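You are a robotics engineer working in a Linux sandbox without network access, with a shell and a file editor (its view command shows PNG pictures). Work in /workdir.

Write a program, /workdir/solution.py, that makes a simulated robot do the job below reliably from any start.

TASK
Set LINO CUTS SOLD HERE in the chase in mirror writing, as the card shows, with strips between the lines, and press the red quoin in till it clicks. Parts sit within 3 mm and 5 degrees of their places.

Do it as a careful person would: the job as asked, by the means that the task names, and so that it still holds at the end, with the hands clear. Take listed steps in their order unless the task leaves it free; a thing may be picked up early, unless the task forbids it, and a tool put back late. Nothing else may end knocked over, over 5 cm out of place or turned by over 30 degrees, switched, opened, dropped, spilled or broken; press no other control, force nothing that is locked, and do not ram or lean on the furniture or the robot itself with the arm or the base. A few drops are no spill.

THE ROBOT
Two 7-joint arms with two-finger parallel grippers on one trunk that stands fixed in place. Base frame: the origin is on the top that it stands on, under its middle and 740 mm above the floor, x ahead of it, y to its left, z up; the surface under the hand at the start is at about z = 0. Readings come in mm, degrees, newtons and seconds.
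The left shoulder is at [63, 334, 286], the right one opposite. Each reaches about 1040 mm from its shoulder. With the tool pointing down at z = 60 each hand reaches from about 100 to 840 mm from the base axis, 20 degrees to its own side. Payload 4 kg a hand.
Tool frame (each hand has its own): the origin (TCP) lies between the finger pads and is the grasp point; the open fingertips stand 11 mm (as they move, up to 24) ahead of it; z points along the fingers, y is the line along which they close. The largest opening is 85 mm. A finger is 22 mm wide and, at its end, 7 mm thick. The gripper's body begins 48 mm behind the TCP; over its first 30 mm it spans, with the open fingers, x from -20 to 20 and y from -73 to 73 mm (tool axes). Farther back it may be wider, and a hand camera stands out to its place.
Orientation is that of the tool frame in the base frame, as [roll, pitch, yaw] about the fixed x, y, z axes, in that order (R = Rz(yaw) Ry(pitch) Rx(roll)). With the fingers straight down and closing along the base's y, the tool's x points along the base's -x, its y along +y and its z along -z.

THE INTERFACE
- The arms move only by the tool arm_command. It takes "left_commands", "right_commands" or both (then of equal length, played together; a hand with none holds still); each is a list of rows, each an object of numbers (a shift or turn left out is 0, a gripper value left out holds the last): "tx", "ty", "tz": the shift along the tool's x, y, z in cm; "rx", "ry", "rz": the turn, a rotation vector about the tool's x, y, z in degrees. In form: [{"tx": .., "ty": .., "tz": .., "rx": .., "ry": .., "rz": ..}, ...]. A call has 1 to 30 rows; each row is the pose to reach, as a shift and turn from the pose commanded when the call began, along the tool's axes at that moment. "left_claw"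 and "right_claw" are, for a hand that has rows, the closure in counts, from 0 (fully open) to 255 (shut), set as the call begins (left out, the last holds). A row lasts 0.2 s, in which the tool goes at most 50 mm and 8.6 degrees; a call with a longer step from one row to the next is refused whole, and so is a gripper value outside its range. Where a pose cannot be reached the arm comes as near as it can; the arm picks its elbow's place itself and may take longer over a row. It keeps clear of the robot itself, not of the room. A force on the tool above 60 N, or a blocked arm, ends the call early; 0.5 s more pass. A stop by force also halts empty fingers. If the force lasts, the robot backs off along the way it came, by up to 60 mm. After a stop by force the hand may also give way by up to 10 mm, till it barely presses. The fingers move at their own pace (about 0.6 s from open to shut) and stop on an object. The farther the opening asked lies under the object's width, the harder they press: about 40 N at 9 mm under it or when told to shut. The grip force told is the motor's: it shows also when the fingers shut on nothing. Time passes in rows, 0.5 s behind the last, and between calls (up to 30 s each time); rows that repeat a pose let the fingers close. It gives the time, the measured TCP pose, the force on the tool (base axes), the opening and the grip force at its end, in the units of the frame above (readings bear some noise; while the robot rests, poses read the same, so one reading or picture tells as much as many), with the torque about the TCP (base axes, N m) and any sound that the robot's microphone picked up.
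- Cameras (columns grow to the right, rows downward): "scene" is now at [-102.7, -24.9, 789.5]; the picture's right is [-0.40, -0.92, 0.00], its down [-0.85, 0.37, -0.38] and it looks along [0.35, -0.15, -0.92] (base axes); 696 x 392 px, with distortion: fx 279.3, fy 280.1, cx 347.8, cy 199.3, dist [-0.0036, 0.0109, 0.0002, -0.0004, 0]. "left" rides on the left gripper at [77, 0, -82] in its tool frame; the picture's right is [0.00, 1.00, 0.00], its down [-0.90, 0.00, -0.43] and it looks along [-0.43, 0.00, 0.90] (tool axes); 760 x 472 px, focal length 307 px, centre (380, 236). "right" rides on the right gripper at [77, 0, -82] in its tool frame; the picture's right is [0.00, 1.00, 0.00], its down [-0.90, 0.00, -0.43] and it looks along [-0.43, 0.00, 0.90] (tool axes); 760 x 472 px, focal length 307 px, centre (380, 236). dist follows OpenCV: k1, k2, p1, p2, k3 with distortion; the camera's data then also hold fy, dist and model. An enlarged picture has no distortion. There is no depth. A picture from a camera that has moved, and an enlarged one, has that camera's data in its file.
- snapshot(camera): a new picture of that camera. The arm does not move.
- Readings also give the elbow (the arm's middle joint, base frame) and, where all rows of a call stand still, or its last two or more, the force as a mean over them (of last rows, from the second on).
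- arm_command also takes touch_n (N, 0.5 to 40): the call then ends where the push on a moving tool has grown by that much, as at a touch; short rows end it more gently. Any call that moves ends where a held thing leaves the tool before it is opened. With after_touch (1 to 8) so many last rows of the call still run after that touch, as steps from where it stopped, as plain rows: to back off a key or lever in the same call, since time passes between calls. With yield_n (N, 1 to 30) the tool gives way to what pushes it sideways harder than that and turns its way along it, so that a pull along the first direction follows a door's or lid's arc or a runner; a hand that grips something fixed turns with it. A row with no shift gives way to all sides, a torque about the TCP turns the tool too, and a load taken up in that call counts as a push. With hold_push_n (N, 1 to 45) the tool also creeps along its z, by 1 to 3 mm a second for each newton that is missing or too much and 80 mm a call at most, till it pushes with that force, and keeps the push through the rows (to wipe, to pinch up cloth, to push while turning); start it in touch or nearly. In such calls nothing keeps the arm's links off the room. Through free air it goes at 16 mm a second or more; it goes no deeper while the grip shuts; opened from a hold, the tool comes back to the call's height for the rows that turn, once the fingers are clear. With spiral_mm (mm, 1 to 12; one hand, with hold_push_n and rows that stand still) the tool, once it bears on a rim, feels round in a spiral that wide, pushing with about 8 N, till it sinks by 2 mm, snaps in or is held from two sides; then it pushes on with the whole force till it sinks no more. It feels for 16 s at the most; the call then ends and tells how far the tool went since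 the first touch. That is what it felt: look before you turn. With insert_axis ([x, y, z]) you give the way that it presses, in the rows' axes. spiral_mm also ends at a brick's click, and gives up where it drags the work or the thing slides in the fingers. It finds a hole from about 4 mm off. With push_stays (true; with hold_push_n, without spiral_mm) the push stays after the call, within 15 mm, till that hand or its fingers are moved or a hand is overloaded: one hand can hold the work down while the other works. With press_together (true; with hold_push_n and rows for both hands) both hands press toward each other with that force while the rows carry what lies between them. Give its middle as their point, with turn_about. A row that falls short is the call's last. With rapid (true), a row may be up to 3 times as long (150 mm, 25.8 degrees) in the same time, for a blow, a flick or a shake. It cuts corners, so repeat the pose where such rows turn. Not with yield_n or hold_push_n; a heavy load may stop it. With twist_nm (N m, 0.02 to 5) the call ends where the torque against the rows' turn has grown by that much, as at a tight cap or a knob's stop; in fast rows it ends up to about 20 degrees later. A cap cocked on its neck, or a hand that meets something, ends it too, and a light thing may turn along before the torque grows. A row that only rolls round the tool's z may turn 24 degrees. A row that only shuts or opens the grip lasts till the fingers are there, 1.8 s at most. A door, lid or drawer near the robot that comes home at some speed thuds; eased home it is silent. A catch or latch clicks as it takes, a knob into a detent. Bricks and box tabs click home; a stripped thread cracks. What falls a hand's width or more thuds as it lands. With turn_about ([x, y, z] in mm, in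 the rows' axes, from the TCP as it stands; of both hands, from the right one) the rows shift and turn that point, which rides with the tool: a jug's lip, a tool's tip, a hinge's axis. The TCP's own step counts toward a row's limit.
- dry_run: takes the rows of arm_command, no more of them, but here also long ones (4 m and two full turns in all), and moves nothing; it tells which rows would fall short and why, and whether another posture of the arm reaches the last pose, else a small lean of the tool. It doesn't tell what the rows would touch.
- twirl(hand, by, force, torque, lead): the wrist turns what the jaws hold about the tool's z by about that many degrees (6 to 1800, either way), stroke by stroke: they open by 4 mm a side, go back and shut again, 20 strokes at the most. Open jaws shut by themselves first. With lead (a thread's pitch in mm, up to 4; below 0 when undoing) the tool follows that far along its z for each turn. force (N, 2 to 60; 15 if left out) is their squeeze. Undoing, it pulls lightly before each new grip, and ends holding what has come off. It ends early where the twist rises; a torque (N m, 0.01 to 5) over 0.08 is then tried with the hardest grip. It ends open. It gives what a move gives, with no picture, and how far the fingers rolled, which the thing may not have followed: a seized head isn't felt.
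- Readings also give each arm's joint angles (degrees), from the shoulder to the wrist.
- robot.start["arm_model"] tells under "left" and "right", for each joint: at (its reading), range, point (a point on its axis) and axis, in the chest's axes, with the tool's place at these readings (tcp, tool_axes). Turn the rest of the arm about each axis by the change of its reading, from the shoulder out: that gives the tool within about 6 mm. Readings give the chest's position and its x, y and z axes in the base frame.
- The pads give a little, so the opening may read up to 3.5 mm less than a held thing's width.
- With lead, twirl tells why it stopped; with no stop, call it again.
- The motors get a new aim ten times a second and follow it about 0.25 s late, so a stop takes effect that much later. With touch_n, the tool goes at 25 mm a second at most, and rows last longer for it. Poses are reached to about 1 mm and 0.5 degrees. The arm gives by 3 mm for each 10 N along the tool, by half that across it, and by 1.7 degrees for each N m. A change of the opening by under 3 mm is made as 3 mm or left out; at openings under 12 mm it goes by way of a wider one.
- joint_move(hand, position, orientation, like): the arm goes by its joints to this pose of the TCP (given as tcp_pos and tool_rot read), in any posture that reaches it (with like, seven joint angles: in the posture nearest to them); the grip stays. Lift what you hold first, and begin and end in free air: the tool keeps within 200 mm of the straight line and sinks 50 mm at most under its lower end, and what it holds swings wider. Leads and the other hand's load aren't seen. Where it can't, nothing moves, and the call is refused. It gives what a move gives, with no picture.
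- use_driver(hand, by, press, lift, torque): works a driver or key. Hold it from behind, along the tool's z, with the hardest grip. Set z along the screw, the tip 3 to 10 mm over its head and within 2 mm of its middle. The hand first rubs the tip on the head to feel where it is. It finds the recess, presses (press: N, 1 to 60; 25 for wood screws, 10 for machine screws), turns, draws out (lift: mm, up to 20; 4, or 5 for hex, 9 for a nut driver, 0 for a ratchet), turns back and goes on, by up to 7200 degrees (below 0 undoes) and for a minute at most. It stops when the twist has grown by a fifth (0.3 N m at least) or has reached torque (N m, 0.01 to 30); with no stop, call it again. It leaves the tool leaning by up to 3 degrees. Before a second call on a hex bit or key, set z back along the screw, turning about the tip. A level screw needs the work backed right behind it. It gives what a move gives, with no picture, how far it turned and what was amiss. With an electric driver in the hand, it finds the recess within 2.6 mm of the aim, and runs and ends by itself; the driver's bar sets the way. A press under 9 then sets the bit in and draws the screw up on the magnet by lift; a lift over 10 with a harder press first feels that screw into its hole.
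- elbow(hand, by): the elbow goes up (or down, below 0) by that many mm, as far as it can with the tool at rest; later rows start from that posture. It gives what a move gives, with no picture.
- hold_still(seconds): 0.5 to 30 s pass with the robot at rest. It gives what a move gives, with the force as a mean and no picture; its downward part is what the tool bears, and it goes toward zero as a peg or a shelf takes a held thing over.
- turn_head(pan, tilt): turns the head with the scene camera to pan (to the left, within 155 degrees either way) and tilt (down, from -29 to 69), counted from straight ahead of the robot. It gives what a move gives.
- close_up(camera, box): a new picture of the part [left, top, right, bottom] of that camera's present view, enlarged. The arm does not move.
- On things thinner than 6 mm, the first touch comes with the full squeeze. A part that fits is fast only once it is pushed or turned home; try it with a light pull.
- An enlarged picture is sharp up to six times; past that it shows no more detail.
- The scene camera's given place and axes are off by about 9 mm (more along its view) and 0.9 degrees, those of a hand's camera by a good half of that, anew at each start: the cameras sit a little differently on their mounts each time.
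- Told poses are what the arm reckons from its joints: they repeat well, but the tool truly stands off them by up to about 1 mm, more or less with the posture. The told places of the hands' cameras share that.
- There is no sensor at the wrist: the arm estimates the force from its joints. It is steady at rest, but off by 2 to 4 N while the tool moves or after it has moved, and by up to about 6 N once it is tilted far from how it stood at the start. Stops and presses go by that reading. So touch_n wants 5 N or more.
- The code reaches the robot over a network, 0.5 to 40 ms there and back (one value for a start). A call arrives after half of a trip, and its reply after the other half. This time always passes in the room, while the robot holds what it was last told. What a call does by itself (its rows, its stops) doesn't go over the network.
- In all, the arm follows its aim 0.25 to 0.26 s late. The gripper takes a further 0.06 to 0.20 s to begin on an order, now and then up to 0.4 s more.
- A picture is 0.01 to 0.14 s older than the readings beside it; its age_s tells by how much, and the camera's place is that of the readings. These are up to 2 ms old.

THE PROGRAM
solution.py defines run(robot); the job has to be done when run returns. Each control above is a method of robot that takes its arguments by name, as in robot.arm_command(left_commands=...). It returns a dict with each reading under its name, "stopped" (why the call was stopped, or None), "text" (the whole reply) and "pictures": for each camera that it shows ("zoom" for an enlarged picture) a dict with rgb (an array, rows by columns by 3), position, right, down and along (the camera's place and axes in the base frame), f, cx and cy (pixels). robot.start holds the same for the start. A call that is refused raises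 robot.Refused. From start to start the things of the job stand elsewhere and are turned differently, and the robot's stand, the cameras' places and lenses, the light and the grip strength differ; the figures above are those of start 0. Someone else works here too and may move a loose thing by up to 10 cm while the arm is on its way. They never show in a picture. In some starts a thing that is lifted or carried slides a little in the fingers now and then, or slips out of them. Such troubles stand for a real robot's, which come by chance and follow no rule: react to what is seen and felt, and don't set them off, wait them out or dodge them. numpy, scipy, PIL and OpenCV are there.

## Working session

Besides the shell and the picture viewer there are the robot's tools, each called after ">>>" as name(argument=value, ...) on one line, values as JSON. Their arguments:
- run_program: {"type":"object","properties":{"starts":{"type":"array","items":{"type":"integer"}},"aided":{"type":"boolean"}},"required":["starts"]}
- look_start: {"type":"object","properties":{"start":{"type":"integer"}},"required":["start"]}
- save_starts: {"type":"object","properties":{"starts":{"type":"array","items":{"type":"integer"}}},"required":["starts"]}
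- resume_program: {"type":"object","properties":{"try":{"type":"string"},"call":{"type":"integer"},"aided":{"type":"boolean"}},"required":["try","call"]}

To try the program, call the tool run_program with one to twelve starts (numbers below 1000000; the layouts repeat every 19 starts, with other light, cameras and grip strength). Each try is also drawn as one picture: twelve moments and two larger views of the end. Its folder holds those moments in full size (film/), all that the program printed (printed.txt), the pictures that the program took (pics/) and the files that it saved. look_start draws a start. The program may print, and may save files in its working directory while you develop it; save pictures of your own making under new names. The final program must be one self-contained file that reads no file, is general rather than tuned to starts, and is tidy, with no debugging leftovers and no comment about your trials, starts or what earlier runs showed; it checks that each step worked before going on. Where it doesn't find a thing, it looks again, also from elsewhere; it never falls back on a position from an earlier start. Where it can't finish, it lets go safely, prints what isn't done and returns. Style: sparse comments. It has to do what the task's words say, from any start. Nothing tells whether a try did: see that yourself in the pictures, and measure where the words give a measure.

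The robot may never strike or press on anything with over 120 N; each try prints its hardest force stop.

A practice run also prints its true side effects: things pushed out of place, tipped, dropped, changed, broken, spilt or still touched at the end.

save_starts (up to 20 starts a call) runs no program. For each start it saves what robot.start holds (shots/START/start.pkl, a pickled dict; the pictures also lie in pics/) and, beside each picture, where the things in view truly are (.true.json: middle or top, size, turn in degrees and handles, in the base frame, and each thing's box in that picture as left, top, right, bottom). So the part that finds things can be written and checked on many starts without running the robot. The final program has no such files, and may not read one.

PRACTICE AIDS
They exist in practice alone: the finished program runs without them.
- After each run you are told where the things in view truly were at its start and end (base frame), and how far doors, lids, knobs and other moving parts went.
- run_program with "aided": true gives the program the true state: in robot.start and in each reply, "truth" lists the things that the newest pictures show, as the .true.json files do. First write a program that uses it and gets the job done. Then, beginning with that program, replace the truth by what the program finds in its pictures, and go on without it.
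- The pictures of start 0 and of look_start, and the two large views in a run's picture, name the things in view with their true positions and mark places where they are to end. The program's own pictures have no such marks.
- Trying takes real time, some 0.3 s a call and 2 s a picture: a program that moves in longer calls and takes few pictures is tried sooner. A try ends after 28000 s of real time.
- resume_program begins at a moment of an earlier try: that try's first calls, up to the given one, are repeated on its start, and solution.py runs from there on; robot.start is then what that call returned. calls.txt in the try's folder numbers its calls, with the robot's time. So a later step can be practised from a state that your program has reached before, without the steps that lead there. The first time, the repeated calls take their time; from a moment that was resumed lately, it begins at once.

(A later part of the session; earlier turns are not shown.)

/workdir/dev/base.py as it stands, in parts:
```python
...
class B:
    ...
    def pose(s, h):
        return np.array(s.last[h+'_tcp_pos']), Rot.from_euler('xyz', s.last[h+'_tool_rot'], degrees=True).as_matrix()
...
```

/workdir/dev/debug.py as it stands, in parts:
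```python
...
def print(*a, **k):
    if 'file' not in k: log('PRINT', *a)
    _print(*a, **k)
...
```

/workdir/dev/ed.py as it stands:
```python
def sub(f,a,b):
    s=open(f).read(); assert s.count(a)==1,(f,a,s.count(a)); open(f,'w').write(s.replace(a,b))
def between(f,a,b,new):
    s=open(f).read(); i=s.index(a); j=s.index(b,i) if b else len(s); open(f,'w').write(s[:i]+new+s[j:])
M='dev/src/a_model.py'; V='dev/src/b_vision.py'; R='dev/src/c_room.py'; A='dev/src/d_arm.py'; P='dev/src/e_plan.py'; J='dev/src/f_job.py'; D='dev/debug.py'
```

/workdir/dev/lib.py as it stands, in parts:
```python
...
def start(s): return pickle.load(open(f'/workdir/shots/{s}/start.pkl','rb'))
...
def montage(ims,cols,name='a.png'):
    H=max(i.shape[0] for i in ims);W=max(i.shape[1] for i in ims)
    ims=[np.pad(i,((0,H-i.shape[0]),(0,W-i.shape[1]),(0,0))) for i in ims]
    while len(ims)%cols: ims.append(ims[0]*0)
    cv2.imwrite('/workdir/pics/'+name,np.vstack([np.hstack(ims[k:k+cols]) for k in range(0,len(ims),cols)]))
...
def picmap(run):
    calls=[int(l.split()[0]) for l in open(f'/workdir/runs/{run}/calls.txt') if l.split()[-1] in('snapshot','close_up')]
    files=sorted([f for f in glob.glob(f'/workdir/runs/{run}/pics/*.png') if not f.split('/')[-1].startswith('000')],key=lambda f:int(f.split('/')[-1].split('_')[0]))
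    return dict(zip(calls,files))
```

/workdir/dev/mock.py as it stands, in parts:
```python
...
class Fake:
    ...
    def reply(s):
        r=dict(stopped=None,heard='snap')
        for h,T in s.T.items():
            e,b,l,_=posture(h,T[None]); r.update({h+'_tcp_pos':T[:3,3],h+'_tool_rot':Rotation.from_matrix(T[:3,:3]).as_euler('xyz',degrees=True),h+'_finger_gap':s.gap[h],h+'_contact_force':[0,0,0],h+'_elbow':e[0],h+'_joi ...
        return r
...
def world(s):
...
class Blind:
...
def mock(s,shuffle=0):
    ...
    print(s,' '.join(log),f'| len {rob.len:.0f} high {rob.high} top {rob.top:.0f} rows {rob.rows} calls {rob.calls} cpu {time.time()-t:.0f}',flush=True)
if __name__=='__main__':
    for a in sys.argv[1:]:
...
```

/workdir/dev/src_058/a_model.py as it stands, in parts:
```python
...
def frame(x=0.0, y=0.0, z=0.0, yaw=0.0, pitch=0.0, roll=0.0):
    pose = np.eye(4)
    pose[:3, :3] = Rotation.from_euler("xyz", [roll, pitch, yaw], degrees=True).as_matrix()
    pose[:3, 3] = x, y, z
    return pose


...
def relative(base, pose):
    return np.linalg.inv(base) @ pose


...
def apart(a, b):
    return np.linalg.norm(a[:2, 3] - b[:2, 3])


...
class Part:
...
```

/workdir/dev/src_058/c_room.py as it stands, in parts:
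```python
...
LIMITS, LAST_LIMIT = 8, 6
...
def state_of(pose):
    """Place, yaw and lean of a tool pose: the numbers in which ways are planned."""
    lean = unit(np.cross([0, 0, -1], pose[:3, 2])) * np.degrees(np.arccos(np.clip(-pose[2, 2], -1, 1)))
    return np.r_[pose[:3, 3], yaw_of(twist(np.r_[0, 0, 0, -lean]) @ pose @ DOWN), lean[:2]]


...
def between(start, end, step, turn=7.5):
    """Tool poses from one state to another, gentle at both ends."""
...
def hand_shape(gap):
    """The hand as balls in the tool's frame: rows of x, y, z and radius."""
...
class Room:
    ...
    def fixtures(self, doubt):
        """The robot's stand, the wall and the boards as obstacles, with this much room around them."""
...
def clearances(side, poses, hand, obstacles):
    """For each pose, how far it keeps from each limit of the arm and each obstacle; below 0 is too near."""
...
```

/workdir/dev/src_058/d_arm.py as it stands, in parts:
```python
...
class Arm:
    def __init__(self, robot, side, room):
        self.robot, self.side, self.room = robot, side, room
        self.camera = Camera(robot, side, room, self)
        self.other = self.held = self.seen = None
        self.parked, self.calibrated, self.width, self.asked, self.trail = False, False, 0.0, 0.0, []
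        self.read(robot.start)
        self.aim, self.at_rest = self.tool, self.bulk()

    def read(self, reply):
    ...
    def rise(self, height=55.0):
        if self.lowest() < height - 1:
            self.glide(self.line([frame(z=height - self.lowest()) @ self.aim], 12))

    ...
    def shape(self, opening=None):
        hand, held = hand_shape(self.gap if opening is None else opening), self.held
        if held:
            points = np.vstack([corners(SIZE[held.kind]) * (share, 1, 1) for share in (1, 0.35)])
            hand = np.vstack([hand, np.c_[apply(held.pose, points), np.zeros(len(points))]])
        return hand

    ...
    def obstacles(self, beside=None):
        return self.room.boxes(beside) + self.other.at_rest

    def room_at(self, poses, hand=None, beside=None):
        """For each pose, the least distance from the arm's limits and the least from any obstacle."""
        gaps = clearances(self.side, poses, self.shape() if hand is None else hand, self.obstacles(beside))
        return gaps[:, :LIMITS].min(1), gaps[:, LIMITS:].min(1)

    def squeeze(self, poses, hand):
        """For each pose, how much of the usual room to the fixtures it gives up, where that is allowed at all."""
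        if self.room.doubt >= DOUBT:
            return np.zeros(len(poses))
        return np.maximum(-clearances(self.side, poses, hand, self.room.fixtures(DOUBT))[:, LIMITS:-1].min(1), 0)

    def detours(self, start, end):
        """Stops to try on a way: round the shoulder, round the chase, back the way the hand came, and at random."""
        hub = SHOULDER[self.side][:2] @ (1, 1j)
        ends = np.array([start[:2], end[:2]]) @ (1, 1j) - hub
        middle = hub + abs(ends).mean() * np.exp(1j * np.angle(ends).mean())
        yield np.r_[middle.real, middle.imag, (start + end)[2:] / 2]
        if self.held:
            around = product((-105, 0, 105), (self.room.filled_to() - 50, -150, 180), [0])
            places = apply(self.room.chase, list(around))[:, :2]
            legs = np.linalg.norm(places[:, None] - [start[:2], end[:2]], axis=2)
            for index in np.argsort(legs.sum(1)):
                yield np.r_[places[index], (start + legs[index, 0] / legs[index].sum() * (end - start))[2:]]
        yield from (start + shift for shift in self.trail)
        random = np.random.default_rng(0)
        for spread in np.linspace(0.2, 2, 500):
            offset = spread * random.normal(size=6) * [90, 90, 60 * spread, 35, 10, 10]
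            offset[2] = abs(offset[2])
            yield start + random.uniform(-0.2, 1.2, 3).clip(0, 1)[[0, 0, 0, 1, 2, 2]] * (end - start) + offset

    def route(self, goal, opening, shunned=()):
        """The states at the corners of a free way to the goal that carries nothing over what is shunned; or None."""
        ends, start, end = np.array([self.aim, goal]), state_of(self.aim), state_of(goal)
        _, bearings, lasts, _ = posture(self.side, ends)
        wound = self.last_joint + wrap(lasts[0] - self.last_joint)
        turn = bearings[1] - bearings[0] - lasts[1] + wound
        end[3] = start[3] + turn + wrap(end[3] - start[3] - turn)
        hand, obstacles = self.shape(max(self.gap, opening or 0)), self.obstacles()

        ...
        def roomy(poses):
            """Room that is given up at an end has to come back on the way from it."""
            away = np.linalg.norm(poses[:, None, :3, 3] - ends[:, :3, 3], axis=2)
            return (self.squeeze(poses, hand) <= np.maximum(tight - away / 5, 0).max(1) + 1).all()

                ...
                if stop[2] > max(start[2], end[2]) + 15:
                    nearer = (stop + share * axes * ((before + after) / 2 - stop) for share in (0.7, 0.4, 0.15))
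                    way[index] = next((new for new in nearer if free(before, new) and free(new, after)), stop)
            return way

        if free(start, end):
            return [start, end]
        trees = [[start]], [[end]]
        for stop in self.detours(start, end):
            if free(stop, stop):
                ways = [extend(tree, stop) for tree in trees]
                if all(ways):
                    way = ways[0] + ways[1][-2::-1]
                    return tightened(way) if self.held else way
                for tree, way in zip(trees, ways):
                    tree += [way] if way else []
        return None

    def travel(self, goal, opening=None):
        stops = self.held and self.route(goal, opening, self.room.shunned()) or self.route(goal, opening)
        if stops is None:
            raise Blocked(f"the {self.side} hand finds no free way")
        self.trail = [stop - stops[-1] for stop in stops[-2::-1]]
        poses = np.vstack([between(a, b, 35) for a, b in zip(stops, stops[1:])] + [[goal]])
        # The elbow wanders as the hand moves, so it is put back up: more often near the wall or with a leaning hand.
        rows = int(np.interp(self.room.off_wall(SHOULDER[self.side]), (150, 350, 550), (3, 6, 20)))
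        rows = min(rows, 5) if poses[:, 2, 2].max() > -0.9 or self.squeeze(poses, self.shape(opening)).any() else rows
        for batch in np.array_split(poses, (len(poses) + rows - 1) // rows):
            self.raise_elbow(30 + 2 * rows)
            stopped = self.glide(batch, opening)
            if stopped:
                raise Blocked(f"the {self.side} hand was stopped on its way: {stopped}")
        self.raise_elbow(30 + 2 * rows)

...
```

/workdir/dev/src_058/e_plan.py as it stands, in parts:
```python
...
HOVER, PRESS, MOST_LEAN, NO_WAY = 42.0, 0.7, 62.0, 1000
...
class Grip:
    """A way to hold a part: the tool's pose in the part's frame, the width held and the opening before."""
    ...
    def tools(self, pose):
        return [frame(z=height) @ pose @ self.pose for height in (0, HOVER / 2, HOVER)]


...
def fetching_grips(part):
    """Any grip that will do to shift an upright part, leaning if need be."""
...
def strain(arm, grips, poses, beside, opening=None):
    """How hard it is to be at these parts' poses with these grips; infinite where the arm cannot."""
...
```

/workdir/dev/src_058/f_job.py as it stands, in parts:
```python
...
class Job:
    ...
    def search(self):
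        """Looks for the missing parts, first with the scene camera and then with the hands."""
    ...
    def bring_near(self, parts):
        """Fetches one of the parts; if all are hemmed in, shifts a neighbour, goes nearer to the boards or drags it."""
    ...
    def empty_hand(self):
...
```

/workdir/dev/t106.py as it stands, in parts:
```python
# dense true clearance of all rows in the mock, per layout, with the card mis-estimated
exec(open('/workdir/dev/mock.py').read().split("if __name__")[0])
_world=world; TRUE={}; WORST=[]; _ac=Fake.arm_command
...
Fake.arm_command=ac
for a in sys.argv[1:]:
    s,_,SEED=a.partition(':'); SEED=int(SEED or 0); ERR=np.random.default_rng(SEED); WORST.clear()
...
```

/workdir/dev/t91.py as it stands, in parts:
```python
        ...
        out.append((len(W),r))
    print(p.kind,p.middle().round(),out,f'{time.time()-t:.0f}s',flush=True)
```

```bash
cd /workdir; cat > dev/t113.py <<'E'
exec(open('/workdir/dev/mock.py').read().split("if __name__")[0])
B,W,O,parts=world(8); rob=Fake(start(8)); rob.T['left']=frame(164,717,379,165,0,180); rob.T['right']=frame(164.4,-717.4,378.6,15,0,180); rob.start=dict(rob.start,**rob.reply())
job=Job(rob); room=job.room; room.boards=dict(card=frame(490,-489,0,-91),sheet=frame(499,-64,0,-97)); room.wall=frame(750,0,0,-90); room.outline=O
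room.chase=frame(300,-138,0,-88)@frame(y=-16.3); room.doubt=-4.
I=Part('I',frame(545,-382.4,0,59.2)); room.loose=[Part(k,p) for k,p in parts if k not in 'IO' and apart(p,frame(443,-297))>9]; room.done=job.slots[:1]
a=job.right; a.gap=rob.gap['right']=54; hi=frame(543.2,-373.4,76,-107,-20,-169.8)
a.travel(hi,54); print('trail',np.round(a.trail))
low=frame(z=-42)@hi; a.held=Part('I',relative(low,frame(546,-384,0,77))); a.held=Part('I',relative(low,I.pose)); a.gap=34; rob.gap['right']=34; a.width=34; a.asked=18
def show(P,hand):
    g=clearances('right',P,hand,a.obstacles()); print(np.round(g[:,:LIMITS].min(1)),'\n',np.round(g[:,LIMITS:].min(1),1),g[:,LIMITS:].argmin(1),'\n sq',np.round(a.squeeze(P,hand),1))
s=state_of(a.aim); print(s)
for up in (0,13):
    st=s+[0,0,up,0,0,0]; prev=st
    for sh in a.trail:
        P=between(prev,st+sh,8); prev=st+sh; print('leg',up,np.round(sh)); show(P[:22],a.shape())
        break
print(len(room.fixtures(14)))
t=time.time()
for yaw in range(0,360,30):
    goal=frame(275,-25,HOVER,yaw)@np.linalg.inv(a.held.pose)
    if min(x[0] for x in a.room_at([goal]))>0: r=a.route(goal,None); print(yaw,r and np.round(r),round(time.time()-t))
E
python3 dev/t113.py
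```

```text
trail [[ -15.   37.  104.   33.   -3.  -17.]
 [-379. -344.  303.  120.   22.    4.]]
[ 543.2  -373.4    76.     74.8   -21.96   -4.17]
leg 0 [-15.  37. 104.  33.  -3. -17.]
[76. 79. 81. 84. 86. 88. 90. 91. 91. 91. 91. 91. 92. 92. 93.] 
 [ 6.3  9.   5.4  7.9 11.1 13.3 16.3 19.3 22.3 25.3 24.8 25.5 27.4 30.2 32. ] [6 6 6 6 6 6 6 6 6 8 8 8 8 8 8] 
 sq [11.7  9.  12.6 10.1  6.9  4.7  1.7  0.   0.   0.   0.   0.   0.   0.   0. ]
leg 13 [-15.  37. 104.  33.  -3. -17.]
[81. 84. 86. 89. 92. 94. 97. 96. 96. 96. 96. 96. 96. 97. 97.] 
 [ 6.2  2.5  4.8  7.5 10.3 13.3 16.3 19.3 23.  27.2 28.8 30.2 32.7 36.  37.9] [6 6 6 6 6 6 6 6 6 6 8 8 8 8 8] 
 sq [11.8 15.5 13.2 10.5  7.7  4.7  1.7  0.   0.   0.   0.   0.   0.   0.   0. ]
9
0 [[ 543. -373.   76.   75.  -22.   -4.]
 [ 440. -277.   81.   71.   -7.   12.]
 [ 282.  -19.   76.  376.  -15.   17.]] 1
30 [[ 543. -373.   76.   75.  -22.   -4.]
 [ 269.  -48.  256.  112.   -3.   -3.]
 [ 278.  -16.   76.  406.  -21.    7.]] 5
120 [[ 543. -373.   76.   75.  -22.   -4.]
 [ 531. -359.   79.   99.  -14.  -16.]
 [ 507. -369.   76.  119.  -14.  -16.]
 [ 266.  -22.   76.  136.   -7.  -21.]] 5
150 [[ 543. -373.   76.   75.  -22.   -4.]
 [ 466. -298.   81.   78.  -14.   -8.]
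 [ 416. -239.   77.   87.  -25.   -6.]
 [ 266.  -27.   76.  166.    4.  -22.]] 6
240 [[ 543. -373.   76.   75.  -22.   -4.]
 [ 363. -206.   84.   80.   -8.   -2.]
 [ 277.  -34.   76.  256.   22.    4.]] 6
270 [[ 543. -373.   76.   75.  -22.   -4.]
 [ 365. -205.   84.   80.  -10.    2.]
 [ 281.  -32.   76.  286.   17.   15.]] 7
300 [[ 543. -373.   76.   75.  -22.   -4.]
 [ 441. -281.   92.   71.    9.   16.]
 [ 284.  -28.   76.  316.    7.   21.]] 8
330 [[ 543. -373.   76.   75.  -22.   -4.]
 [ 441. -279.   92.   71.    1.   16.]
 [ 284.  -23.   76.  346.   -4.   22.]] 9
```

```bash
cd /workdir; cat > dev/t114.py <<'E'
# Monte Carlo of the I beside the card: fetch it with the boards mis-estimated
exec(open('/workdir/dev/t106.py').read().split("for a in sys.argv")[0])
SEED=0; B0,W,O,parts=world(8)
def trial(seed):
    rng=np.random.default_rng(seed); WORST.clear()
    rob=Fake(start(8)); rob.calls=7; rob.T['left']=frame(164,717,379,165,0,180); rob.T['right']=frame(164.4,-717.4,378.6,rng.choice([15,-165]),0,180); rob.start=dict(rob.start,**rob.reply())
    job=Job(rob); room=job.room; n=lambda s: rng.normal()*s
    room.boards=dict(card=frame(492+n(2),-489+n(2),0,-90.7+n(.4)),sheet=frame(498+n(2),-64+n(2),0,-96.7+n(.4))); room.wall=frame(750+n(3),0,0,-90); room.outline=O
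    room.chase=frame(300,-138,0,-88)@frame(y=-16.3); room.doubt=14.; job.active=job.right
    I=Part('I',frame(545.3+n(.5),-382.3+n(.5),0,59.2+n(.5))); room.loose=[I]+[Part(k,p) for k,p in parts if k not in 'IO' and apart(p,frame(443,-297))>9]; room.done=job.slots[:1]
    job.refresh=lambda v: list(room.loose); job.scene.look=lambda:None
    job.free_places=lambda k:[np.array([x,y,0.]) for x,y in ((275,-25),(225,-25),(225,0),(200,-50),(275,25),(150,-125),(175,-25),(300,50),(125,-100))]
    for a in job.arms: a.camera.look=lambda:Blind(); a.calibrated=a.parked=True
    pick=job.pick; out=[]
    def pk(a,g): rob.hold=g.width+4; pick(a,g); rob.hold=None; out.append(f'{g.part.kind} doubt {room.doubt} {state_of(a.tool).round()}')
    job.pick=pk; job.drag=lambda p: out.append('DRAG') or 1/0; t=time.time()
    for k in range(14):
        try:
            if job.active.held: job.empty_hand()
            else: job.bring_near([I])
        except Trouble as e: out.append(f'<{e}>')
        except ZeroDivisionError: break
        if I not in room.loose and not job.active.held or len(out)>4: break
    print(seed,*out,'near',*WORST,f'{time.time()-t:.0f}s',flush=True)
for s in range(int(sys.argv[1]),int(sys.argv[2])): trial(s)
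E
(timeout 560 python3 dev/t114.py 0 10 > /tmp/a.txt 2>&1 &); timeout 560 python3 dev/t114.py 10 20; sleep 5; cat /tmp/a.txt
```

```text
10 I doubt -4.0 [ 544. -374.   34.   75.  -22.   -4.] near 0.2g 0.2g 1.1g 1.7! -0.0g 1.2g 17s
11 I doubt -4.0 [ 544. -374.   34.   76.  -22.   -4.] near 0.2g 0.2g 0.9g 0.9! -0.2g 0.7g 17s
12 I doubt -4.0 [ 544. -373.   34.   75.  -22.   -4.] near 1.1g 1.1g 1.8g 1.8! 0.7g 2.0g 18s
13 DRAG near 16s
14 I doubt -4.0 [ 544. -374.   34.   76.  -22.   -5.] near 1.0g 1.0g 0.4g 0.4! 0.3g 1.3g 18s
15 I doubt 0.5 [ 543. -373.   34.   75.  -22.   -4.] <there is no way to put the I down> <there is no way to put the I down> <there is no way to put the I down> <there is no way to put the I down> near 0.9g 0.9g 1.6g 2.5! 0.5g 0.2g 218s
16 I doubt -4.0 [ 543. -374.   34.   75.  -22.   -4.] near 0.3g 0.3g 1.0g 2.3! -0.2g 1.1g 16s
17 I doubt -4.0 [ 544. -373.   34.   74.  -22.   -4.] near 8.0g -0.1g -0.1g 0.8g 2.5! -0.2g 0.2g 17s
18 I doubt -4.0 [ 545. -372.   34.   75.  -22.   -4.] near 1.8g 1.8g 1.3g 1.3! 1.6g 2.9g 15s
19 I doubt -4.0 [ 544. -373.   34.   75.  -22.   -4.] near 0.6g 0.6g 1.6g 1.7! 0.4g 1.6g 16s
0 I doubt -4.0 [ 543. -374.   34.   75.  -22.   -4.] near -0.2g -0.2g 0.6g 2.2! -0.5g 0.7g 18s
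1 I doubt 0.5 [ 544. -373.   34.   75.  -22.   -4.] near 0.8g 0.8g 1.6g 1.6! 0.5g 1.4g 14s
2 I doubt -4.0 [ 544. -374.   34.   75.  -22.   -4.] near 0.7g 0.7g 1.3g 1.3! 0.2g 1.5g 18s
3 I doubt -4.0 [ 543. -372.   34.   75.  -22.   -4.] near 2.4g 2.4g 2.0g 2.0! 1.9g 3.3g 26s
4 I doubt -4.0 [ 543. -373.   34.   75.  -22.   -4.] near 0.8g 0.8g 1.5g 2.3! 0.3g 0.8g 19s
5 I doubt -4.0 [ 544. -373.   34.   75.  -22.   -4.] near 1.5g 1.5g 1.3g 1.3! 1.2g 2.4g 17s
6 I doubt 0.5 [ 544. -373.   34.   75.  -22.   -4.] near 1.0g 1.0g 1.5g 1.5! 0.6g 0.1g 0.3g 25s
7 I doubt 0.5 [ 543. -374.   34.   75.  -22.   -4.] near 7.1g 0.5g 0.5g 1.3g 1.8! 0.0g 0.4g 15s
8 I doubt -4.0 [ 544. -373.   34.   75.  -22.   -4.] near 1.6g 1.6g 1.1g 1.1! 1.2g 2.4g 26s
9 I doubt 0.5 [ 544. -374.   34.   74.  -22.   -4.] near 7.8g -0.5g -0.5g 0.5g 2.5! -0.6g 0.2g 14s
```

```bash
cd /workdir; cat > dev/t115.py <<'E'
exec(open('/workdir/dev/mock.py').read().split("if __name__")[0])
B,W,O,parts=world(8); rob=Fake(start(8)); rob.T['left']=frame(164,717,379,165,0,180); rob.T['right']=frame(164.4,-717.4,378.6,15,0,180); rob.start=dict(rob.start,**rob.reply())
job=Job(rob); room=job.room; room.boards=dict(card=frame(492,-489,0,-90.7),sheet=frame(498,-64,0,-96.7)); room.wall=frame(750,0,0,-90); room.outline=O
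room.chase=frame(300,-138,0,-88)@frame(y=-16.3); room.doubt=0.
I=Part('I',frame(545.3,-382.3,0,59.2)); room.loose=[I]; a=job.right
res=[]
for (yaw,width),spare in product(((0,30),(180,30),(90,16),(270,16)),(12,7,5)):
    ps=list(product((0,-14,14,-25,25),(0,-5,5,-10,10),range(-60,61,10),(0,-10,10,-20,20))); G=[];Q=[]
    for skew,x,pitch,roll in ps:
        low=11*abs(np.sin(np.radians(pitch)))+(width/2+spare+7)*abs(np.sin(np.radians(roll))); z=max(9,low+2)
        if z<16: G.append(Grip(I,frame(0,0,z,yaw+skew)@frame(x,0,0,0,pitch,roll),width,spare,0)); Q.append((skew,x,pitch,roll))
    T=np.array([g.tools(I.pose) for g in G]).reshape(-1,4,4)
    g=clearances('right',T,hand_shape(width+2*spare),room.fixtures(0)); reach=g[:,:LIMITS].min(1).reshape(-1,3).min(1); rm=g[:,LIMITS:-1].min(1).reshape(-1,3).min(1); tb=g[:,-1].reshape(-1,3).min(1)
    for k in range(len(G)):
        if reach[k]>0 and tb[k]>0: res.append((round(rm[k],1),yaw,spare,*Q[k],state_of(I.pose@G[k].pose).round()))
res.sort(key=lambda r:-r[0])
for r in res[:12]: print(r)
for name,f in (('skew<=14,x=0,roll<=10',lambda r:abs(r[3])<=14 and r[4]==0 and abs(r[6])<=10),('skew<=14,x=0',lambda r:abs(r[3])<=14 and r[4]==0),('skew<=14,roll<=10,x5',lambda r:abs(r[3])<=14 and abs(r[6])<=10 and abs(r[4])<=5),('skew<=14,roll<=10',lambda r:abs(r[3])<=14 and abs(r[6])<=10),('x=0,roll<=10',lambda r:r[4]==0 and abs(r[6])<=10),('skew0',lambda r:r[3]==0)):
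    print(name); [print('   ',r) for r in [r for r in res if f(r)][:4]]
E
python3 dev/t115.py
```

```text
(np.float64(-0.0), 0, 12, 14, 0, 20, -10, array([ 544., -373.,   34.,   75.,  -22.,   -4.]))
(np.float64(-0.4), 0, 7, 14, 0, 20, -10, array([ 544., -373.,   33.,   75.,  -22.,   -4.]))
(np.float64(-0.6), 0, 5, 14, 0, 20, -10, array([ 544., -373.,   33.,   75.,  -22.,   -4.]))
(np.float64(-1.2), 0, 12, 14, 5, 20, -10, array([ 545., -369.,   34.,   75.,  -22.,   -4.]))
(np.float64(-1.6), 0, 7, 14, 5, 20, -10, array([ 545., -369.,   33.,   75.,  -22.,   -4.]))
(np.float64(-1.8), 0, 5, 14, 5, 20, -10, array([ 545., -369.,   33.,   75.,  -22.,   -4.]))
(np.float64(-2.1), 0, 7, 14, 10, 10, -10, array([ 545., -368.,   32.,   74.,  -12.,   -7.]))
(np.float64(-2.1), 0, 5, 14, 10, 10, -10, array([ 545., -368.,   32.,   74.,  -12.,   -7.]))
(np.float64(-2.1), 90, 5, -25, 10, 40, 0, array([ 531., -361.,   28.,  124.,  -33.,  -22.]))
(np.float64(-2.2), 90, 12, -14, 10, 50, 10, array([ 528., -359.,   31.,  131.,  -43.,  -27.]))
(np.float64(-2.4), 0, 12, 14, 10, 10, -10, array([ 545., -368.,   33.,   74.,  -12.,   -7.]))
(np.float64(-2.5), 90, 7, -25, 10, 40, 0, array([ 531., -361.,   28.,  124.,  -33.,  -22.]))
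skew<=14,x=0,roll<=10
    (np.float64(-0.0), 0, 12, 14, 0, 20, -10, array([ 544., -373.,   34.,   75.,  -22.,   -4.]))
    (np.float64(-0.4), 0, 7, 14, 0, 20, -10, array([ 544., -373.,   33.,   75.,  -22.,   -4.]))
    (np.float64(-0.6), 0, 5, 14, 0, 20, -10, array([ 544., -373.,   33.,   75.,  -22.,   -4.]))
    (np.float64(-4.2), 90, 7, -14, 0, 40, 10, array([ 537., -368.,   31.,  132.,  -36.,  -20.]))
skew<=14,x=0
    (np.float64(-0.0), 0, 12, 14, 0, 20, -10, array([ 544., -373.,   34.,   75.,  -22.,   -4.]))
    (np.float64(-0.4), 0, 7, 14, 0, 20, -10, array([ 544., -373.,   33.,   75.,  -22.,   -4.]))
    (np.float64(-0.6), 0, 5, 14, 0, 20, -10, array([ 544., -373.,   33.,   75.,  -22.,   -4.]))
    (np.float64(-4.2), 90, 7, -14, 0, 40, 10, array([ 537., -368.,   31.,  132.,  -36.,  -20.]))
skew<=14,roll<=10,x5
    (np.float64(-0.0), 0, 12, 14, 0, 20, -10, array([ 544., -373.,   34.,   75.,  -22.,   -4.]))
    (np.float64(-0.4), 0, 7, 14, 0, 20, -10, array([ 544., -373.,   33.,   75.,  -22.,   -4.]))
    (np.float64(-0.6), 0, 5, 14, 0, 20, -10, array([ 544., -373.,   33.,   75.,  -22.,   -4.]))
    (np.float64(-1.2), 0, 12, 14, 5, 20, -10, array([ 545., -369.,   34.,   75.,  -22.,   -4.]))
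skew<=14,roll<=10
    (np.float64(-0.0), 0, 12, 14, 0, 20, -10, array([ 544., -373.,   34.,   75.,  -22.,   -4.]))
    (np.float64(-0.4), 0, 7, 14, 0, 20, -10, array([ 544., -373.,   33.,   75.,  -22.,   -4.]))
    (np.float64(-0.6), 0, 5, 14, 0, 20, -10, array([ 544., -373.,   33.,   75.,  -22.,   -4.]))
    (np.float64(-1.2), 0, 12, 14, 5, 20, -10, array([ 545., -369.,   34.,   75.,  -22.,   -4.]))
x=0,roll<=10
    (np.float64(-0.0), 0, 12, 14, 0, 20, -10, array([ 544., -373.,   34.,   75.,  -22.,   -4.]))
    (np.float64(-0.4), 0, 7, 14, 0, 20, -10, array([ 544., -373.,   33.,   75.,  -22.,   -4.]))
    (np.float64(-0.6), 0, 5, 14, 0, 20, -10, array([ 544., -373.,   33.,   75.,  -22.,   -4.]))
    (np.float64(-4.2), 90, 7, -14, 0, 40, 10, array([ 537., -368.,   31.,  132.,  -36.,  -20.]))
skew0
    (np.float64(-3.9), 90, 5, 0, 5, 40, 20, array([ 533., -365.,   34.,  142.,  -38.,  -22.]))
    (np.float64(-3.9), 270, 5, 0, -5, -40, -20, array([ 533., -365.,   34.,  -38.,  -38.,  -22.]))
    (np.float64(-4.0), 90, 5, 0, 10, 30, 20, array([ 531., -364.,   34.,  144.,  -33.,  -14.]))
    (np.float64(-4.0), 90, 5, 0, 10, 40, 10, array([ 525., -366.,   31.,  146.,  -30.,  -28.]))
```

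```bash
cd /workdir; python3 - <<'E'
exec(open('/workdir/dev/lib.py').read())
M=picmap('058_start407'); print({k:v.split('/')[-1] for k,v in M.items() if 100<k<135})
montage([cv2.resize(cv2.imread(M[112])[40:300,300:696],None,fx=2,fy=2,interpolation=cv2.INTER_CUBIC),cv2.imread(M[123]),cv2.resize(cv2.imread(M[129])[40:300,300:696],None,fx=2,fy=2,interpolation=cv2.INTER_CUBIC)],2)
E
```

```text
{108: '131_scene.png', 109: '132_scene.png', 110: '133_scene.png', 111: '134_scene.png', 112: '135_scene.png', 123: '147_right.png', 129: '155_scene.png', 130: '156_scene.png', 131: '157_scene.png', 132: '158_scene.png', 133: '159_scene.png', 134: '160_scene.png'}
```

View /workdir/pics/a.png

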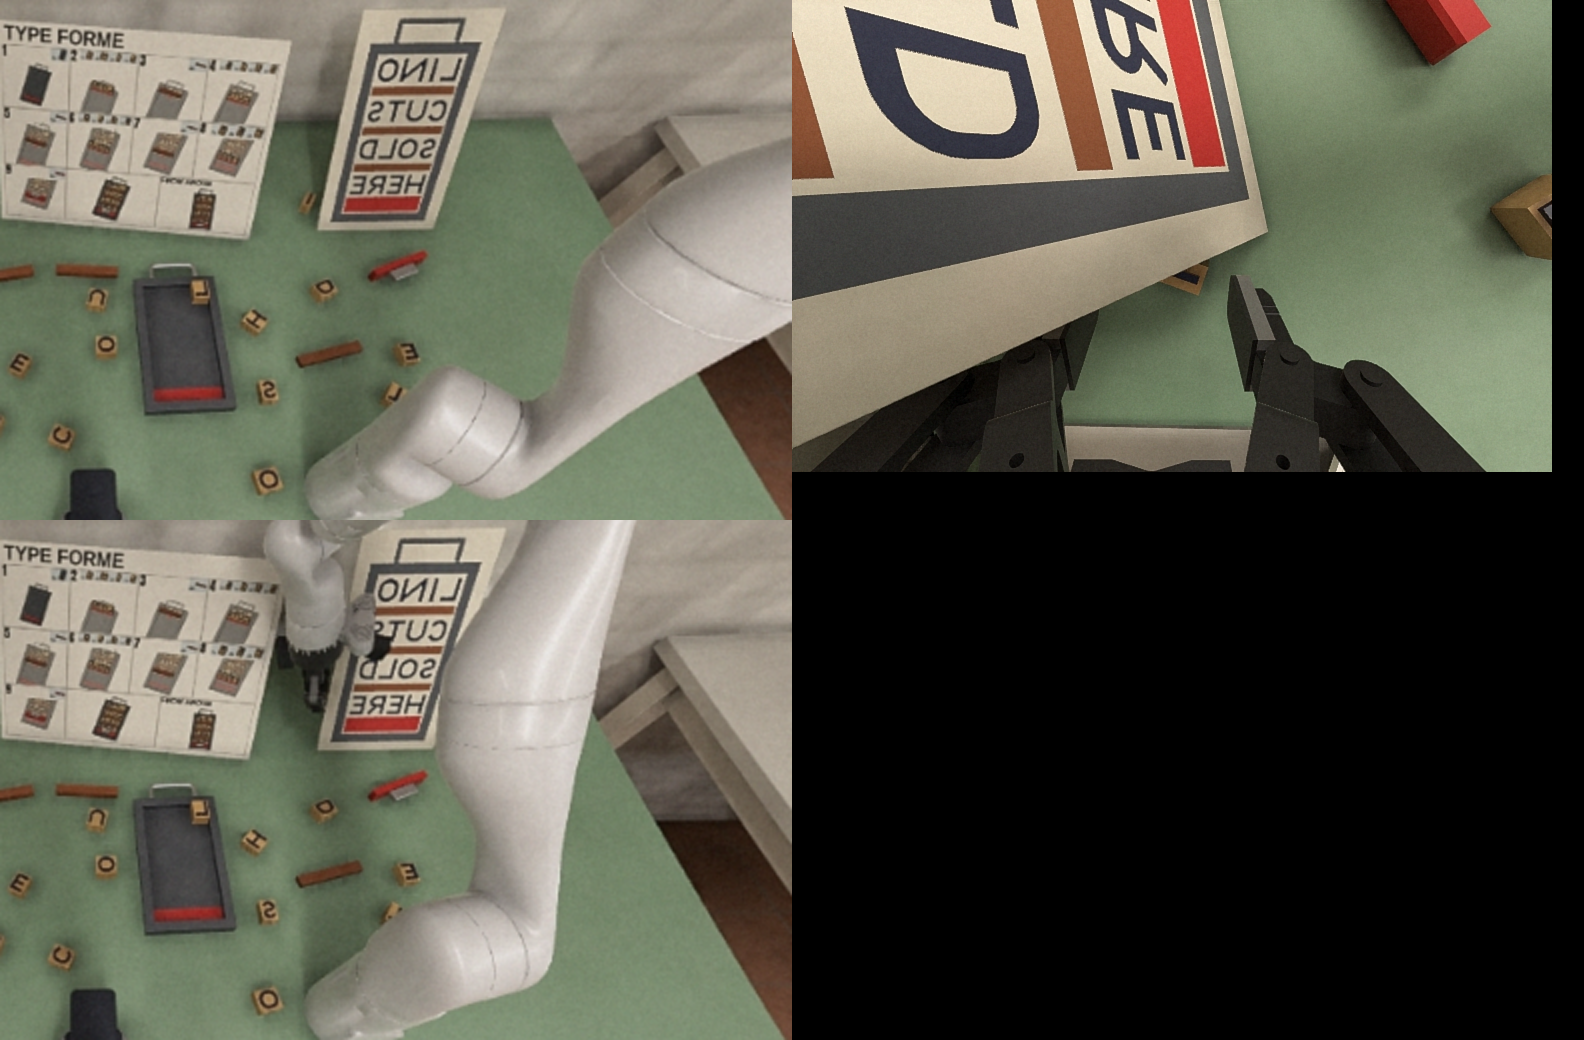

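```bash
cd /workdir; cat > /tmp/e.py <<'E'
exec(open('/workdir/dev/ed.py').read())
sub(A,'''        self.other = self.held = self.seen = None
''','''        self.other = self.held = self.seen = None
        self.random = np.random.default_rng(0)
''')
sub(A,'''    def detours(self, start, end):
        """Stops to try on a way: round the shoulder, round the chase, back the way the hand came, and at random."""
''','''    def detours(self, start, end, tight):
        """Stops to try: round the shoulder, round the chase, the way the hand came, by a tight end, at random."""
''')
sub(A,'''        random = np.random.default_rng(0)
        for spread in np.linspace(0.2, 2, 500):
            offset = spread * random.normal(size=6) * [90, 90, 60 * spread, 35, 10, 10]
            offset[2] = abs(offset[2])
            yield start + random.uniform(-0.2, 1.2, 3).clip(0, 1)[[0, 0, 0, 1, 2, 2]] * (end - start) + offset
''','''        for stop, shift in product(np.array([start, end])[tight > 4], product((-50, 0, 50), (-50, 0, 50), (0, 50))):
            yield stop + (*shift, 0, 0, 0)
        for spread in np.linspace(0.2, 2, 500):
            offset = spread * self.random.normal(size=6) * [90, 90, 60 * spread, 35, 10, 10]
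            offset[2] = abs(offset[2])
            yield start + self.random.uniform(-0.2, 1.2, 3).clip(0, 1)[[0, 0, 0, 1, 2, 2]] * (end - start) + offset
''')
sub(A,'for stop in self.detours(start, end):','for stop in self.detours(start, end, tight):')
E
python3 /tmp/e.py; awk 'length>120' dev/src/*.py
cat > dev/t116.py <<'E'
# Monte Carlo of the ways in and out beside the card
exec(open('/workdir/dev/t106.py').read().split("for a in sys.argv")[0])
SEED=0; B0,W,O,parts=world(8)
def trial(seed):
    rng=np.random.default_rng(seed); WORST.clear(); n=lambda s: rng.normal()*s
    rob=Fake(start(8)); rob.calls=7; rob.T['left']=frame(164,717,379,165,0,180); rob.T['right']=frame(164.4,-717.4,378.6,rng.choice([15,-165]),0,180); rob.start=dict(rob.start,**rob.reply())
    job=Job(rob); room=job.room; a=job.right; a.random=rng
    room.boards=dict(card=frame(492+n(2),-489+n(2),0,-90.7+n(.4)),sheet=frame(498+n(2),-64+n(2),0,-96.7+n(.4))); room.wall=frame(750+n(3),0,0,-90); room.outline=O
    room.chase=frame(300,-138,0,-88)@frame(y=-16.3)
    I=Part('I',frame(545.3+n(.5),-382.3+n(.5),0,59.2+n(.5))); room.loose=[I]+[Part(k,p) for k,p in parts if k not in 'IO' and apart(p,frame(443,-297))>9]; room.done=job.slots[:1]
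    G=[g for g in fetching_grips(I) if abs(state_of(I.pose@g.pose)[3:]-(75,-22,-4)).max()<3 and g.opening==54]; g=G[0]
    for room.doubt in (9.5,5,.5,-4):
        if np.isfinite(strain(a,[g],[I.pose],I)[0]): break
    else: return print(seed,'no grip')
    t=time.time(); out=[]
    try:
        a.travel(g.tools(I.pose)[-1],54); out.append(f'in {len(a.trail)} {time.time()-t:.1f}s'); t=time.time()
        rob.hold=34; job.pick(a,g); rob.hold=None; a.aim=rob.T['right']=frame(n(.6),n(.6),n(.6))@a.aim; a.rise(rng.choice([42,55]))
        for yaw in rng.permutation(range(0,360,30)):
            goal=frame(275,-25,HOVER,yaw)@np.linalg.inv(a.held.pose)
            if min(x[0] for x in a.room_at([goal]))>0: break
        a.travel(goal); out.append(f'out {len(a.trail)} {time.time()-t:.1f}s')
    except Trouble as e: out.append(f'<<<{e}>>> {yaw}')
    print(seed,room.doubt,*out,'near',*WORST,flush=True)
for s in range(int(sys.argv[1]),int(sys.argv[2])): trial(s)
E
(timeout 400 python3 dev/t116.py 0 30 > /tmp/a.txt 2>&1 &); timeout 400 python3 dev/t116.py 30 60; sleep 15; cat /tmp/a.txt
```

```text
30 0.5 in 2 0.1s out 6 2.2s near 1.1g 1.1g 1.7g 1.7! 1.1g 1.6g
31 -4 in 2 0.1s out 8 1.6s near 0.7g 0.7g 0.7g 0.7! -0.6g -0.2g 3.2g
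32 -4 in 2 0.1s out 5 0.5s near -0.1g -0.1g 0.6g 2.8! 0.3g 1.4g
33 -4 in 2 0.1s out 10 2.8s near 0.4g 0.4g 1.3g 1.3! 0.9g 1.8g
34 no grip
35 -4 in 2 0.1s out 4 0.4s near 0.7g 0.7g 1.6g 1.7! 1.4g 2.4g
36 -4 in 2 0.1s out 5 3.7s near 0.9g 0.9g 1.7g 1.9! 0.1g 1.3g
37 -4 in 2 0.1s <<<the right hand finds no free way>>> 240 near 0.9g 0.9g 1.9g 1.9! 0.9g
38 -4 in 2 0.1s out 8 2.6s near 1.7g 1.7g 1.3g 1.3! 1.0g 1.9g
39 0.5 in 2 0.1s <<<the right hand finds no free way>>> 300 near 0.9g 0.9g 1.7g 1.9! -0.7g
40 -4 in 2 0.1s <<<the right hand finds no free way>>> 30 near 0.3g 0.3g 1.1g 2.1! -0.3g
41 -4 in 2 0.1s out 6 3.6s near -0.3g -0.3g 0.5g 2.5! -0.5g 0.1g
42 -4 in 2 0.1s out 9 1.8s near 0.5g 0.5g 1.3g 1.4! -0.4g 0.8g
43 0.5 in 2 0.1s <<<the right hand finds no free way>>> 330 near 1.5g 1.5g 1.8g 1.8! 0.3g
44 -4 in 2 0.1s out 8 2.6s near 0.6g 0.6g 1.3g 1.3! -0.2g 0.7g
45 -4 in 2 0.1s out 4 6.1s near 0.9g 0.9g 1.6g 2.1! -0.4g 0.1g
46 -4 in 2 0.1s <<<the right hand finds no free way>>> 0 near 1.0g 1.0g 1.6g 1.6! -0.4g
47 -4 in 2 0.1s <<<the right hand finds no free way>>> 30 near 0.2g 0.2g 1.0g 1.8! -0.5g
48 -4 in 2 0.1s out 5 0.4s near 1.5g 1.5g 1.3g 1.3! 0.5g 1.4g
49 -4 in 2 0.1s out 7 2.5s near -0.4g -0.4g 0.5g 1.8! 0.7g 1.3g
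50 -4 in 2 0.1s out 6 0.5s near 0.3g 0.3g 1.2g 2.0! -0.7g -0.0g
51 -4 in 2 0.1s out 11 2.6s near -0.1g -0.1g 0.8g 2.0! -0.7g 0.1g
52 0.5 in 2 0.1s out 6 0.5s near 0.8g 0.8g 1.5g 2.3! 0.8g 1.2g
53 -4 in 2 0.1s out 6 0.7s near 0.7g 0.7g 1.2g 1.2! 1.0g 1.8g
54 -4 in 2 0.1s out 9 2.1s near 1.2g 1.2g 0.5g 0.5! 0.2g 0.7g
55 no grip
56 -4 in 2 0.1s out 9 1.8s near 0.9g 0.9g 1.5g 2.1! -0.0g 0.1g
57 -4 in 2 0.1s out 9 1.1s near 0.8g 0.8g 1.7g 1.8! 0.3g 0.7g
58 0.5 in 2 0.1s <<<the right hand finds no free way>>> 300 near 0.4g 0.4g 1.2g 2.0! -0.5g
59 -4 in 2 0.1s out 6 0.7s near 1.1g 1.1g 0.5g 0.5! 0.6g 1.4g
0 -4 in 2 0.1s out 7 1.0s near -0.2g -0.2g 0.6g 2.2! -2.4g -1.2g
1 0.5 in 2 0.1s <<<the right hand finds no free way>>> 0 near 0.8g 0.8g 1.6g 1.6! -0.5g
2 -4 in 2 0.1s out 7 1.4s near 0.7g 0.7g 1.3g 1.3! -0.0g 0.9g
3 -4 in 2 0.1s out 6 1.9s near 2.4g 2.4g 2.0g 2.0! 1.7g 2.5g
4 -4 in 2 0.1s out 7 1.3s near 0.8g 0.8g 1.5g 2.3! 0.2g 1.1g
5 -4 in 2 0.1s out 6 0.7s near 1.5g 1.5g 1.3g 1.3! 0.1g 0.4g
6 0.5 in 2 0.1s out 4 0.8s near 1.0g 1.0g 1.5g 1.5! -0.4g 0.0g
7 0.5 in 2 0.1s out 7 1.5s near 0.5g 0.5g 1.3g 1.8! -0.3g 0.2g
8 -4 in 2 0.1s out 4 12.7s near 1.6g 1.6g 1.1g 1.1! 1.7g 2.1g
9 0.5 in 2 0.1s <<<the right hand finds no free way>>> 330 near -0.5g -0.5g 0.5g 2.5! -1.1g
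10 -4 in 2 0.1s out 6 2.5s near 0.2g 0.2g 1.1g 1.7! -0.8g 0.4g
11 -4 in 2 0.1s out 5 0.5s near 0.2g 0.2g 0.9g 0.9! 0.1g 0.5g
12 -4 in 2 0.1s out 7 2.3s near 1.1g 1.1g 1.8g 1.8! -0.3g 0.6g
13 no grip
14 -4 in 2 0.1s <<<the right hand finds no free way>>> 240 near 1.0g 1.0g 0.4g 0.4! 0.2g
15 0.5 in 2 0.1s out 8 0.9s near 0.9g 0.9g 1.6g 2.5! 0.6g 0.7g 7.1g
16 -4 in 2 0.1s out 6 0.5s near 0.3g 0.3g 1.0g 2.3! -0.6g -0.2g
17 -4 in 2 0.1s <<<the right hand finds no free way>>> 330 near -0.1g -0.1g 0.8g 2.5! -1.9g
18 -4 in 2 0.1s out 6 2.3s near 1.8g 1.8g 1.3g 1.3! 1.1g 2.7g
19 -4 in 2 0.1s out 8 3.0s near 0.6g 0.6g 1.6g 1.7! 0.7g 1.4g
20 -4 in 2 0.1s out 7 1.0s near 1.1g 1.1g 1.8g 2.2! 0.3g 1.2g
21 0.5 in 2 0.1s <<<the right hand finds no free way>>> 240 near 1.2g 1.2g 1.6g 1.6! -0.7g
22 -4 in 2 0.1s out 8 2.0s near 0.4g 0.4g 1.2g 1.7! 1.4g 2.5g
23 0.5 in 2 0.1s <<<the right hand finds no free way>>> 330 near 1.1g 1.1g 1.3g 1.3! 0.1g
24 -4 in 2 0.1s out 10 3.0s near 0.0g 0.0g 1.0g 1.4! 0.3g 1.2g
25 -4 in 2 0.1s <<<the right hand finds no free way>>> 330 near 1.5g 1.6g 0.8g 0.8! 1.2g
26 no grip
27 -4 in 2 0.1s out 6 0.7s near -0.2g -0.2g 0.7g 2.1! -2.0g -1.9g
28 -4 in 2 0.1s <<<the right hand finds no free way>>> 30 near 0.7g 0.7g 1.2g 1.2! 0.2g
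29 -4 in 2 0.1s out 7 1.6s near 0.2g 0.2g 1.1g 1.6! -1.1g -0.2g
```

```bash
cd /workdir; cat > dev/t117.py <<'E'
exec(open('/workdir/dev/t115.py').read().split('res=[]')[0])
G=fetching_grips(I)
for name,f in (('vertical',lambda T,h:frame(z=h)@T),('axis',lambda T,h:T@frame(z=-h)),('half',lambda T,h:frame(*(h/2*(np.array([0,0,1])-T[:3,2])))@T),('only low',lambda T,h:T)):
    res=[]
    for g in G:
        T=[f(I.pose@g.pose,h) for h in (0,10,21,31,42)]
        c=clearances('right',T,hand_shape(g.opening),room.fixtures(0))
        if c[:,:LIMITS].min()>0 and c[:,-1].min()>0: res.append((c[:,LIMITS:-1].min().round(1),g.width,g.opening,state_of(T[0]).round(),c[:,LIMITS:-1].min(1).round(1),c[:,LIMITS:-1].argmin(1)))
    res.sort(key=lambda r:-r[0]); print(name)
    for r in res[:6]: print('  ',*r)
E
python3 dev/t117.py
```

```text
vertical
   -0.0 30 54 [ 544. -373.   34.   75.  -22.   -4.] [-0.   4.6  3.2  1.5  0.7] [6 6 6 6 6]
   -0.4 30 44 [ 544. -373.   33.   75.  -22.   -4.] [-0.4  2.9  2.8  1.7  1.2] [6 6 6 6 6]
   -6.3 16 40 [ 535. -366.   31.  131.  -43.  -27.] [-6.3 -1.8 -6.1 -5.8 -2.2] [8 8 6 6 6]
   -6.4 16 30 [ 537. -368.   31.  132.  -36.  -20.] [-3.8 -6.4 -0.9 -5.5 -4.2] [8 6 6 6 6]
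   -6.5 16 40 [ 534. -371.   32.  146.  -30.  -28.] [-5.6 -6.2 -4.2 -6.5 -5.6] [6 6 6 6 6]
   -6.5 16 30 [ 534. -371.   31.  146.  -30.  -28.] [-6.5 -5.9 -4.9 -5.  -5.7] [6 6 6 6 6]
axis
   -0.0 30 54 [ 544. -373.   34.   75.  -22.   -4.] [-0.   3.9  2.4  1.9  2.5] [6 8 8 8 8]
   -0.4 30 44 [ 544. -373.   33.   75.  -22.   -4.] [-0.4  3.8  2.2  1.7  2.2] [6 8 8 8 8]
   -4.6 16 40 [ 534. -371.   28.  -45.  -28.  -28.] [-4.6 -3.7 -4.  -1.6  1.8] [6 6 6 6 8]
   -5.6 16 40 [ 534. -371.   32.  146.  -30.  -28.] [-5.6 -3.4 -4.5 -1.3 -2.5] [6 6 6 6 8]
   -5.6 16 40 [ 534. -371.   32.  -34.  -30.  -28.] [-5.6 -3.4 -4.5 -1.3 -2.5] [6 6 6 6 8]
   -6.4 30 44 [ 543. -377.   32.   74.  -12.   -7.] [-3.1 -5.8 -6.4 -4.8 -2.5] [6 6 6 6 6]
half
   -0.0 30 54 [ 544. -373.   34.   75.  -22.   -4.] [-0.   5.1  5.6  6.3  7.7] [6 6 8 8 8]
   -0.4 30 44 [ 544. -373.   33.   75.  -22.   -4.] [-0.4  4.7  5.4  6.1  7.4] [6 6 8 8 8]
   -5.6 16 40 [ 534. -371.   32.  146.  -30.  -28.] [-5.6 -4.8 -4.4 -5.5 -2.1] [6 6 6 6 6]
   -5.6 16 30 [ 537. -368.   31.  132.  -36.  -20.] [-3.8 -5.6 -0.6 -3.1 -0. ] [8 6 6 6 6]
   -5.6 16 40 [ 534. -371.   32.  -34.  -30.  -28.] [-5.6 -4.8 -4.4 -5.5 -2.1] [6 6 6 6 6]
   -6.0 16 40 [ 534. -371.   28.  -45.  -28.  -28.] [-4.6 -5.1 -2.8 -6.  -2.6] [6 6 6 6 6]
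only low
   -0.0 30 54 [ 544. -373.   34.   75.  -22.   -4.] [-0. -0. -0. -0. -0.] [6 6 6 6 6]
   -0.4 30 44 [ 544. -373.   33.   75.  -22.   -4.] [-0.4 -0.4 -0.4 -0.4 -0.4] [6 6 6 6 6]
   -2.4 30 54 [ 543. -377.   33.   74.  -12.   -7.] [-2.4 -2.4 -2.4 -2.4 -2.4] [6 6 6 6 6]
   -3.1 30 44 [ 543. -377.   32.   74.  -12.   -7.] [-3.1 -3.1 -3.1 -3.1 -3.1] [6 6 6 6 6]
   -3.8 16 30 [ 537. -368.   31.  132.  -36.  -20.] [-3.8 -3.8 -3.8 -3.8 -3.8] [8 8 8 8 8]
   -4.6 16 40 [ 534. -371.   28.  -45.  -28.  -28.] [-4.6 -4.6 -4.6 -4.6 -4.6] [6 6 6 6 6]
```

```bash
cd /workdir; cat > dev/t118.py <<'E'
src=open('/workdir/dev/t116.py').read().split("for s in range(int")[0]; exec(src)
import io,contextlib,inspect,textwrap,re
text=open('/workdir/dev/src/d_arm.py').read(); i=text.index('    def route('); j=text.index('    def travel(')
for slope,slack in eval(sys.argv[1]):
    ns=globals(); exec(textwrap.dedent(text[i:j]).replace('away / 5, 0).max(1) + 1',f'away / {slope}, 0).max(1) + {slack}'),ns); Arm.route=ns['route']
    b=io.StringIO()
    with contextlib.redirect_stdout(b):
        for s in range(30): trial(s)
    L=[l for l in b.getvalue().splitlines() if 'near' in l]; ok=[l for l in L if '<<<' not in l]
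    print(slope,slack,'fails',len(L)-len(ok),'of',len(L),'stops',np.mean([int(re.search(r'out (\d+)',l)[1]) for l in ok]).round(1),'true out',np.percentile([min(float(x[:-1]) for x in l.split('near')[1].split()[5:]) for l in ok],[0,25,50]).round(1),'in',np.percentile([float(l.split('near')[1].split()[0][:-1]) for l in ok],[0,25,50]).round(1),flush=True)
E
(timeout 570 python3 dev/t118.py "[(20,1),(10,2),(5,3)]" > /tmp/a.txt 2>&1 &); timeout 570 python3 dev/t118.py "[(20,2),(10,3),(10,1)]"; sleep 5; cat /tmp/a.txt
```

```text
20 2 fails 0 of 28 stops 5.7 true out [-2.5 -0.   0.7] in [-0.5  0.2  0.8]
10 3 fails 0 of 28 stops 5.8 true out [-1.8 -0.2  0.6] in [-0.5  0.2  0.8]
10 1 fails 5 of 28 stops 6.3 true out [-1.8  0.1  0.7] in [-0.5  0.2  0.6]
20 1 fails 1 of 28 stops 5.7 true out [-1.8  0.   0.7] in [-0.5  0.2  0.7]
10 2 fails 0 of 28 stops 5.9 true out [-1.8 -0.   0.7] in [-0.5  0.2  0.8]
5 3 fails 0 of 28 stops 6.1 true out [-1.8 -0.   0.7] in [-0.5  0.2  0.8]
```

```bash
cd /workdir; sed -i 's|np.maximum(tight - away / 5, 0).max(1) + 1|np.maximum(tight - away / 10, 0).max(1) + 2|' dev/src/d_arm.py; sed -e "s|for s in range(int(sys.argv\[1\])|_d=Arm.detours; Arm.detours=lambda s,a,b,t:_d(s,a,b,0*t)\nfor s in range(int(sys.argv[1])|" dev/t116.py > dev/t119.py; (timeout 500 python3 dev/t119.py 30 90 > /tmp/a.txt 2>&1 &); timeout 500 python3 dev/t116.py 30 90 > /tmp/b.txt; sleep 20; for f in /tmp/a.txt /tmp/b.txt; do wc -l $f; grep -c "<<<" $f; grep -o "out [0-9]* [0-9.]*" $f | awk '{a+=$2;b+=$3}END{print a/NR,b/NR}'; done
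```

```text
52 /tmp/a.txt
0
5.6875 1.20833
60 /tmp/b.txt
0
5.69643 1.38214
```

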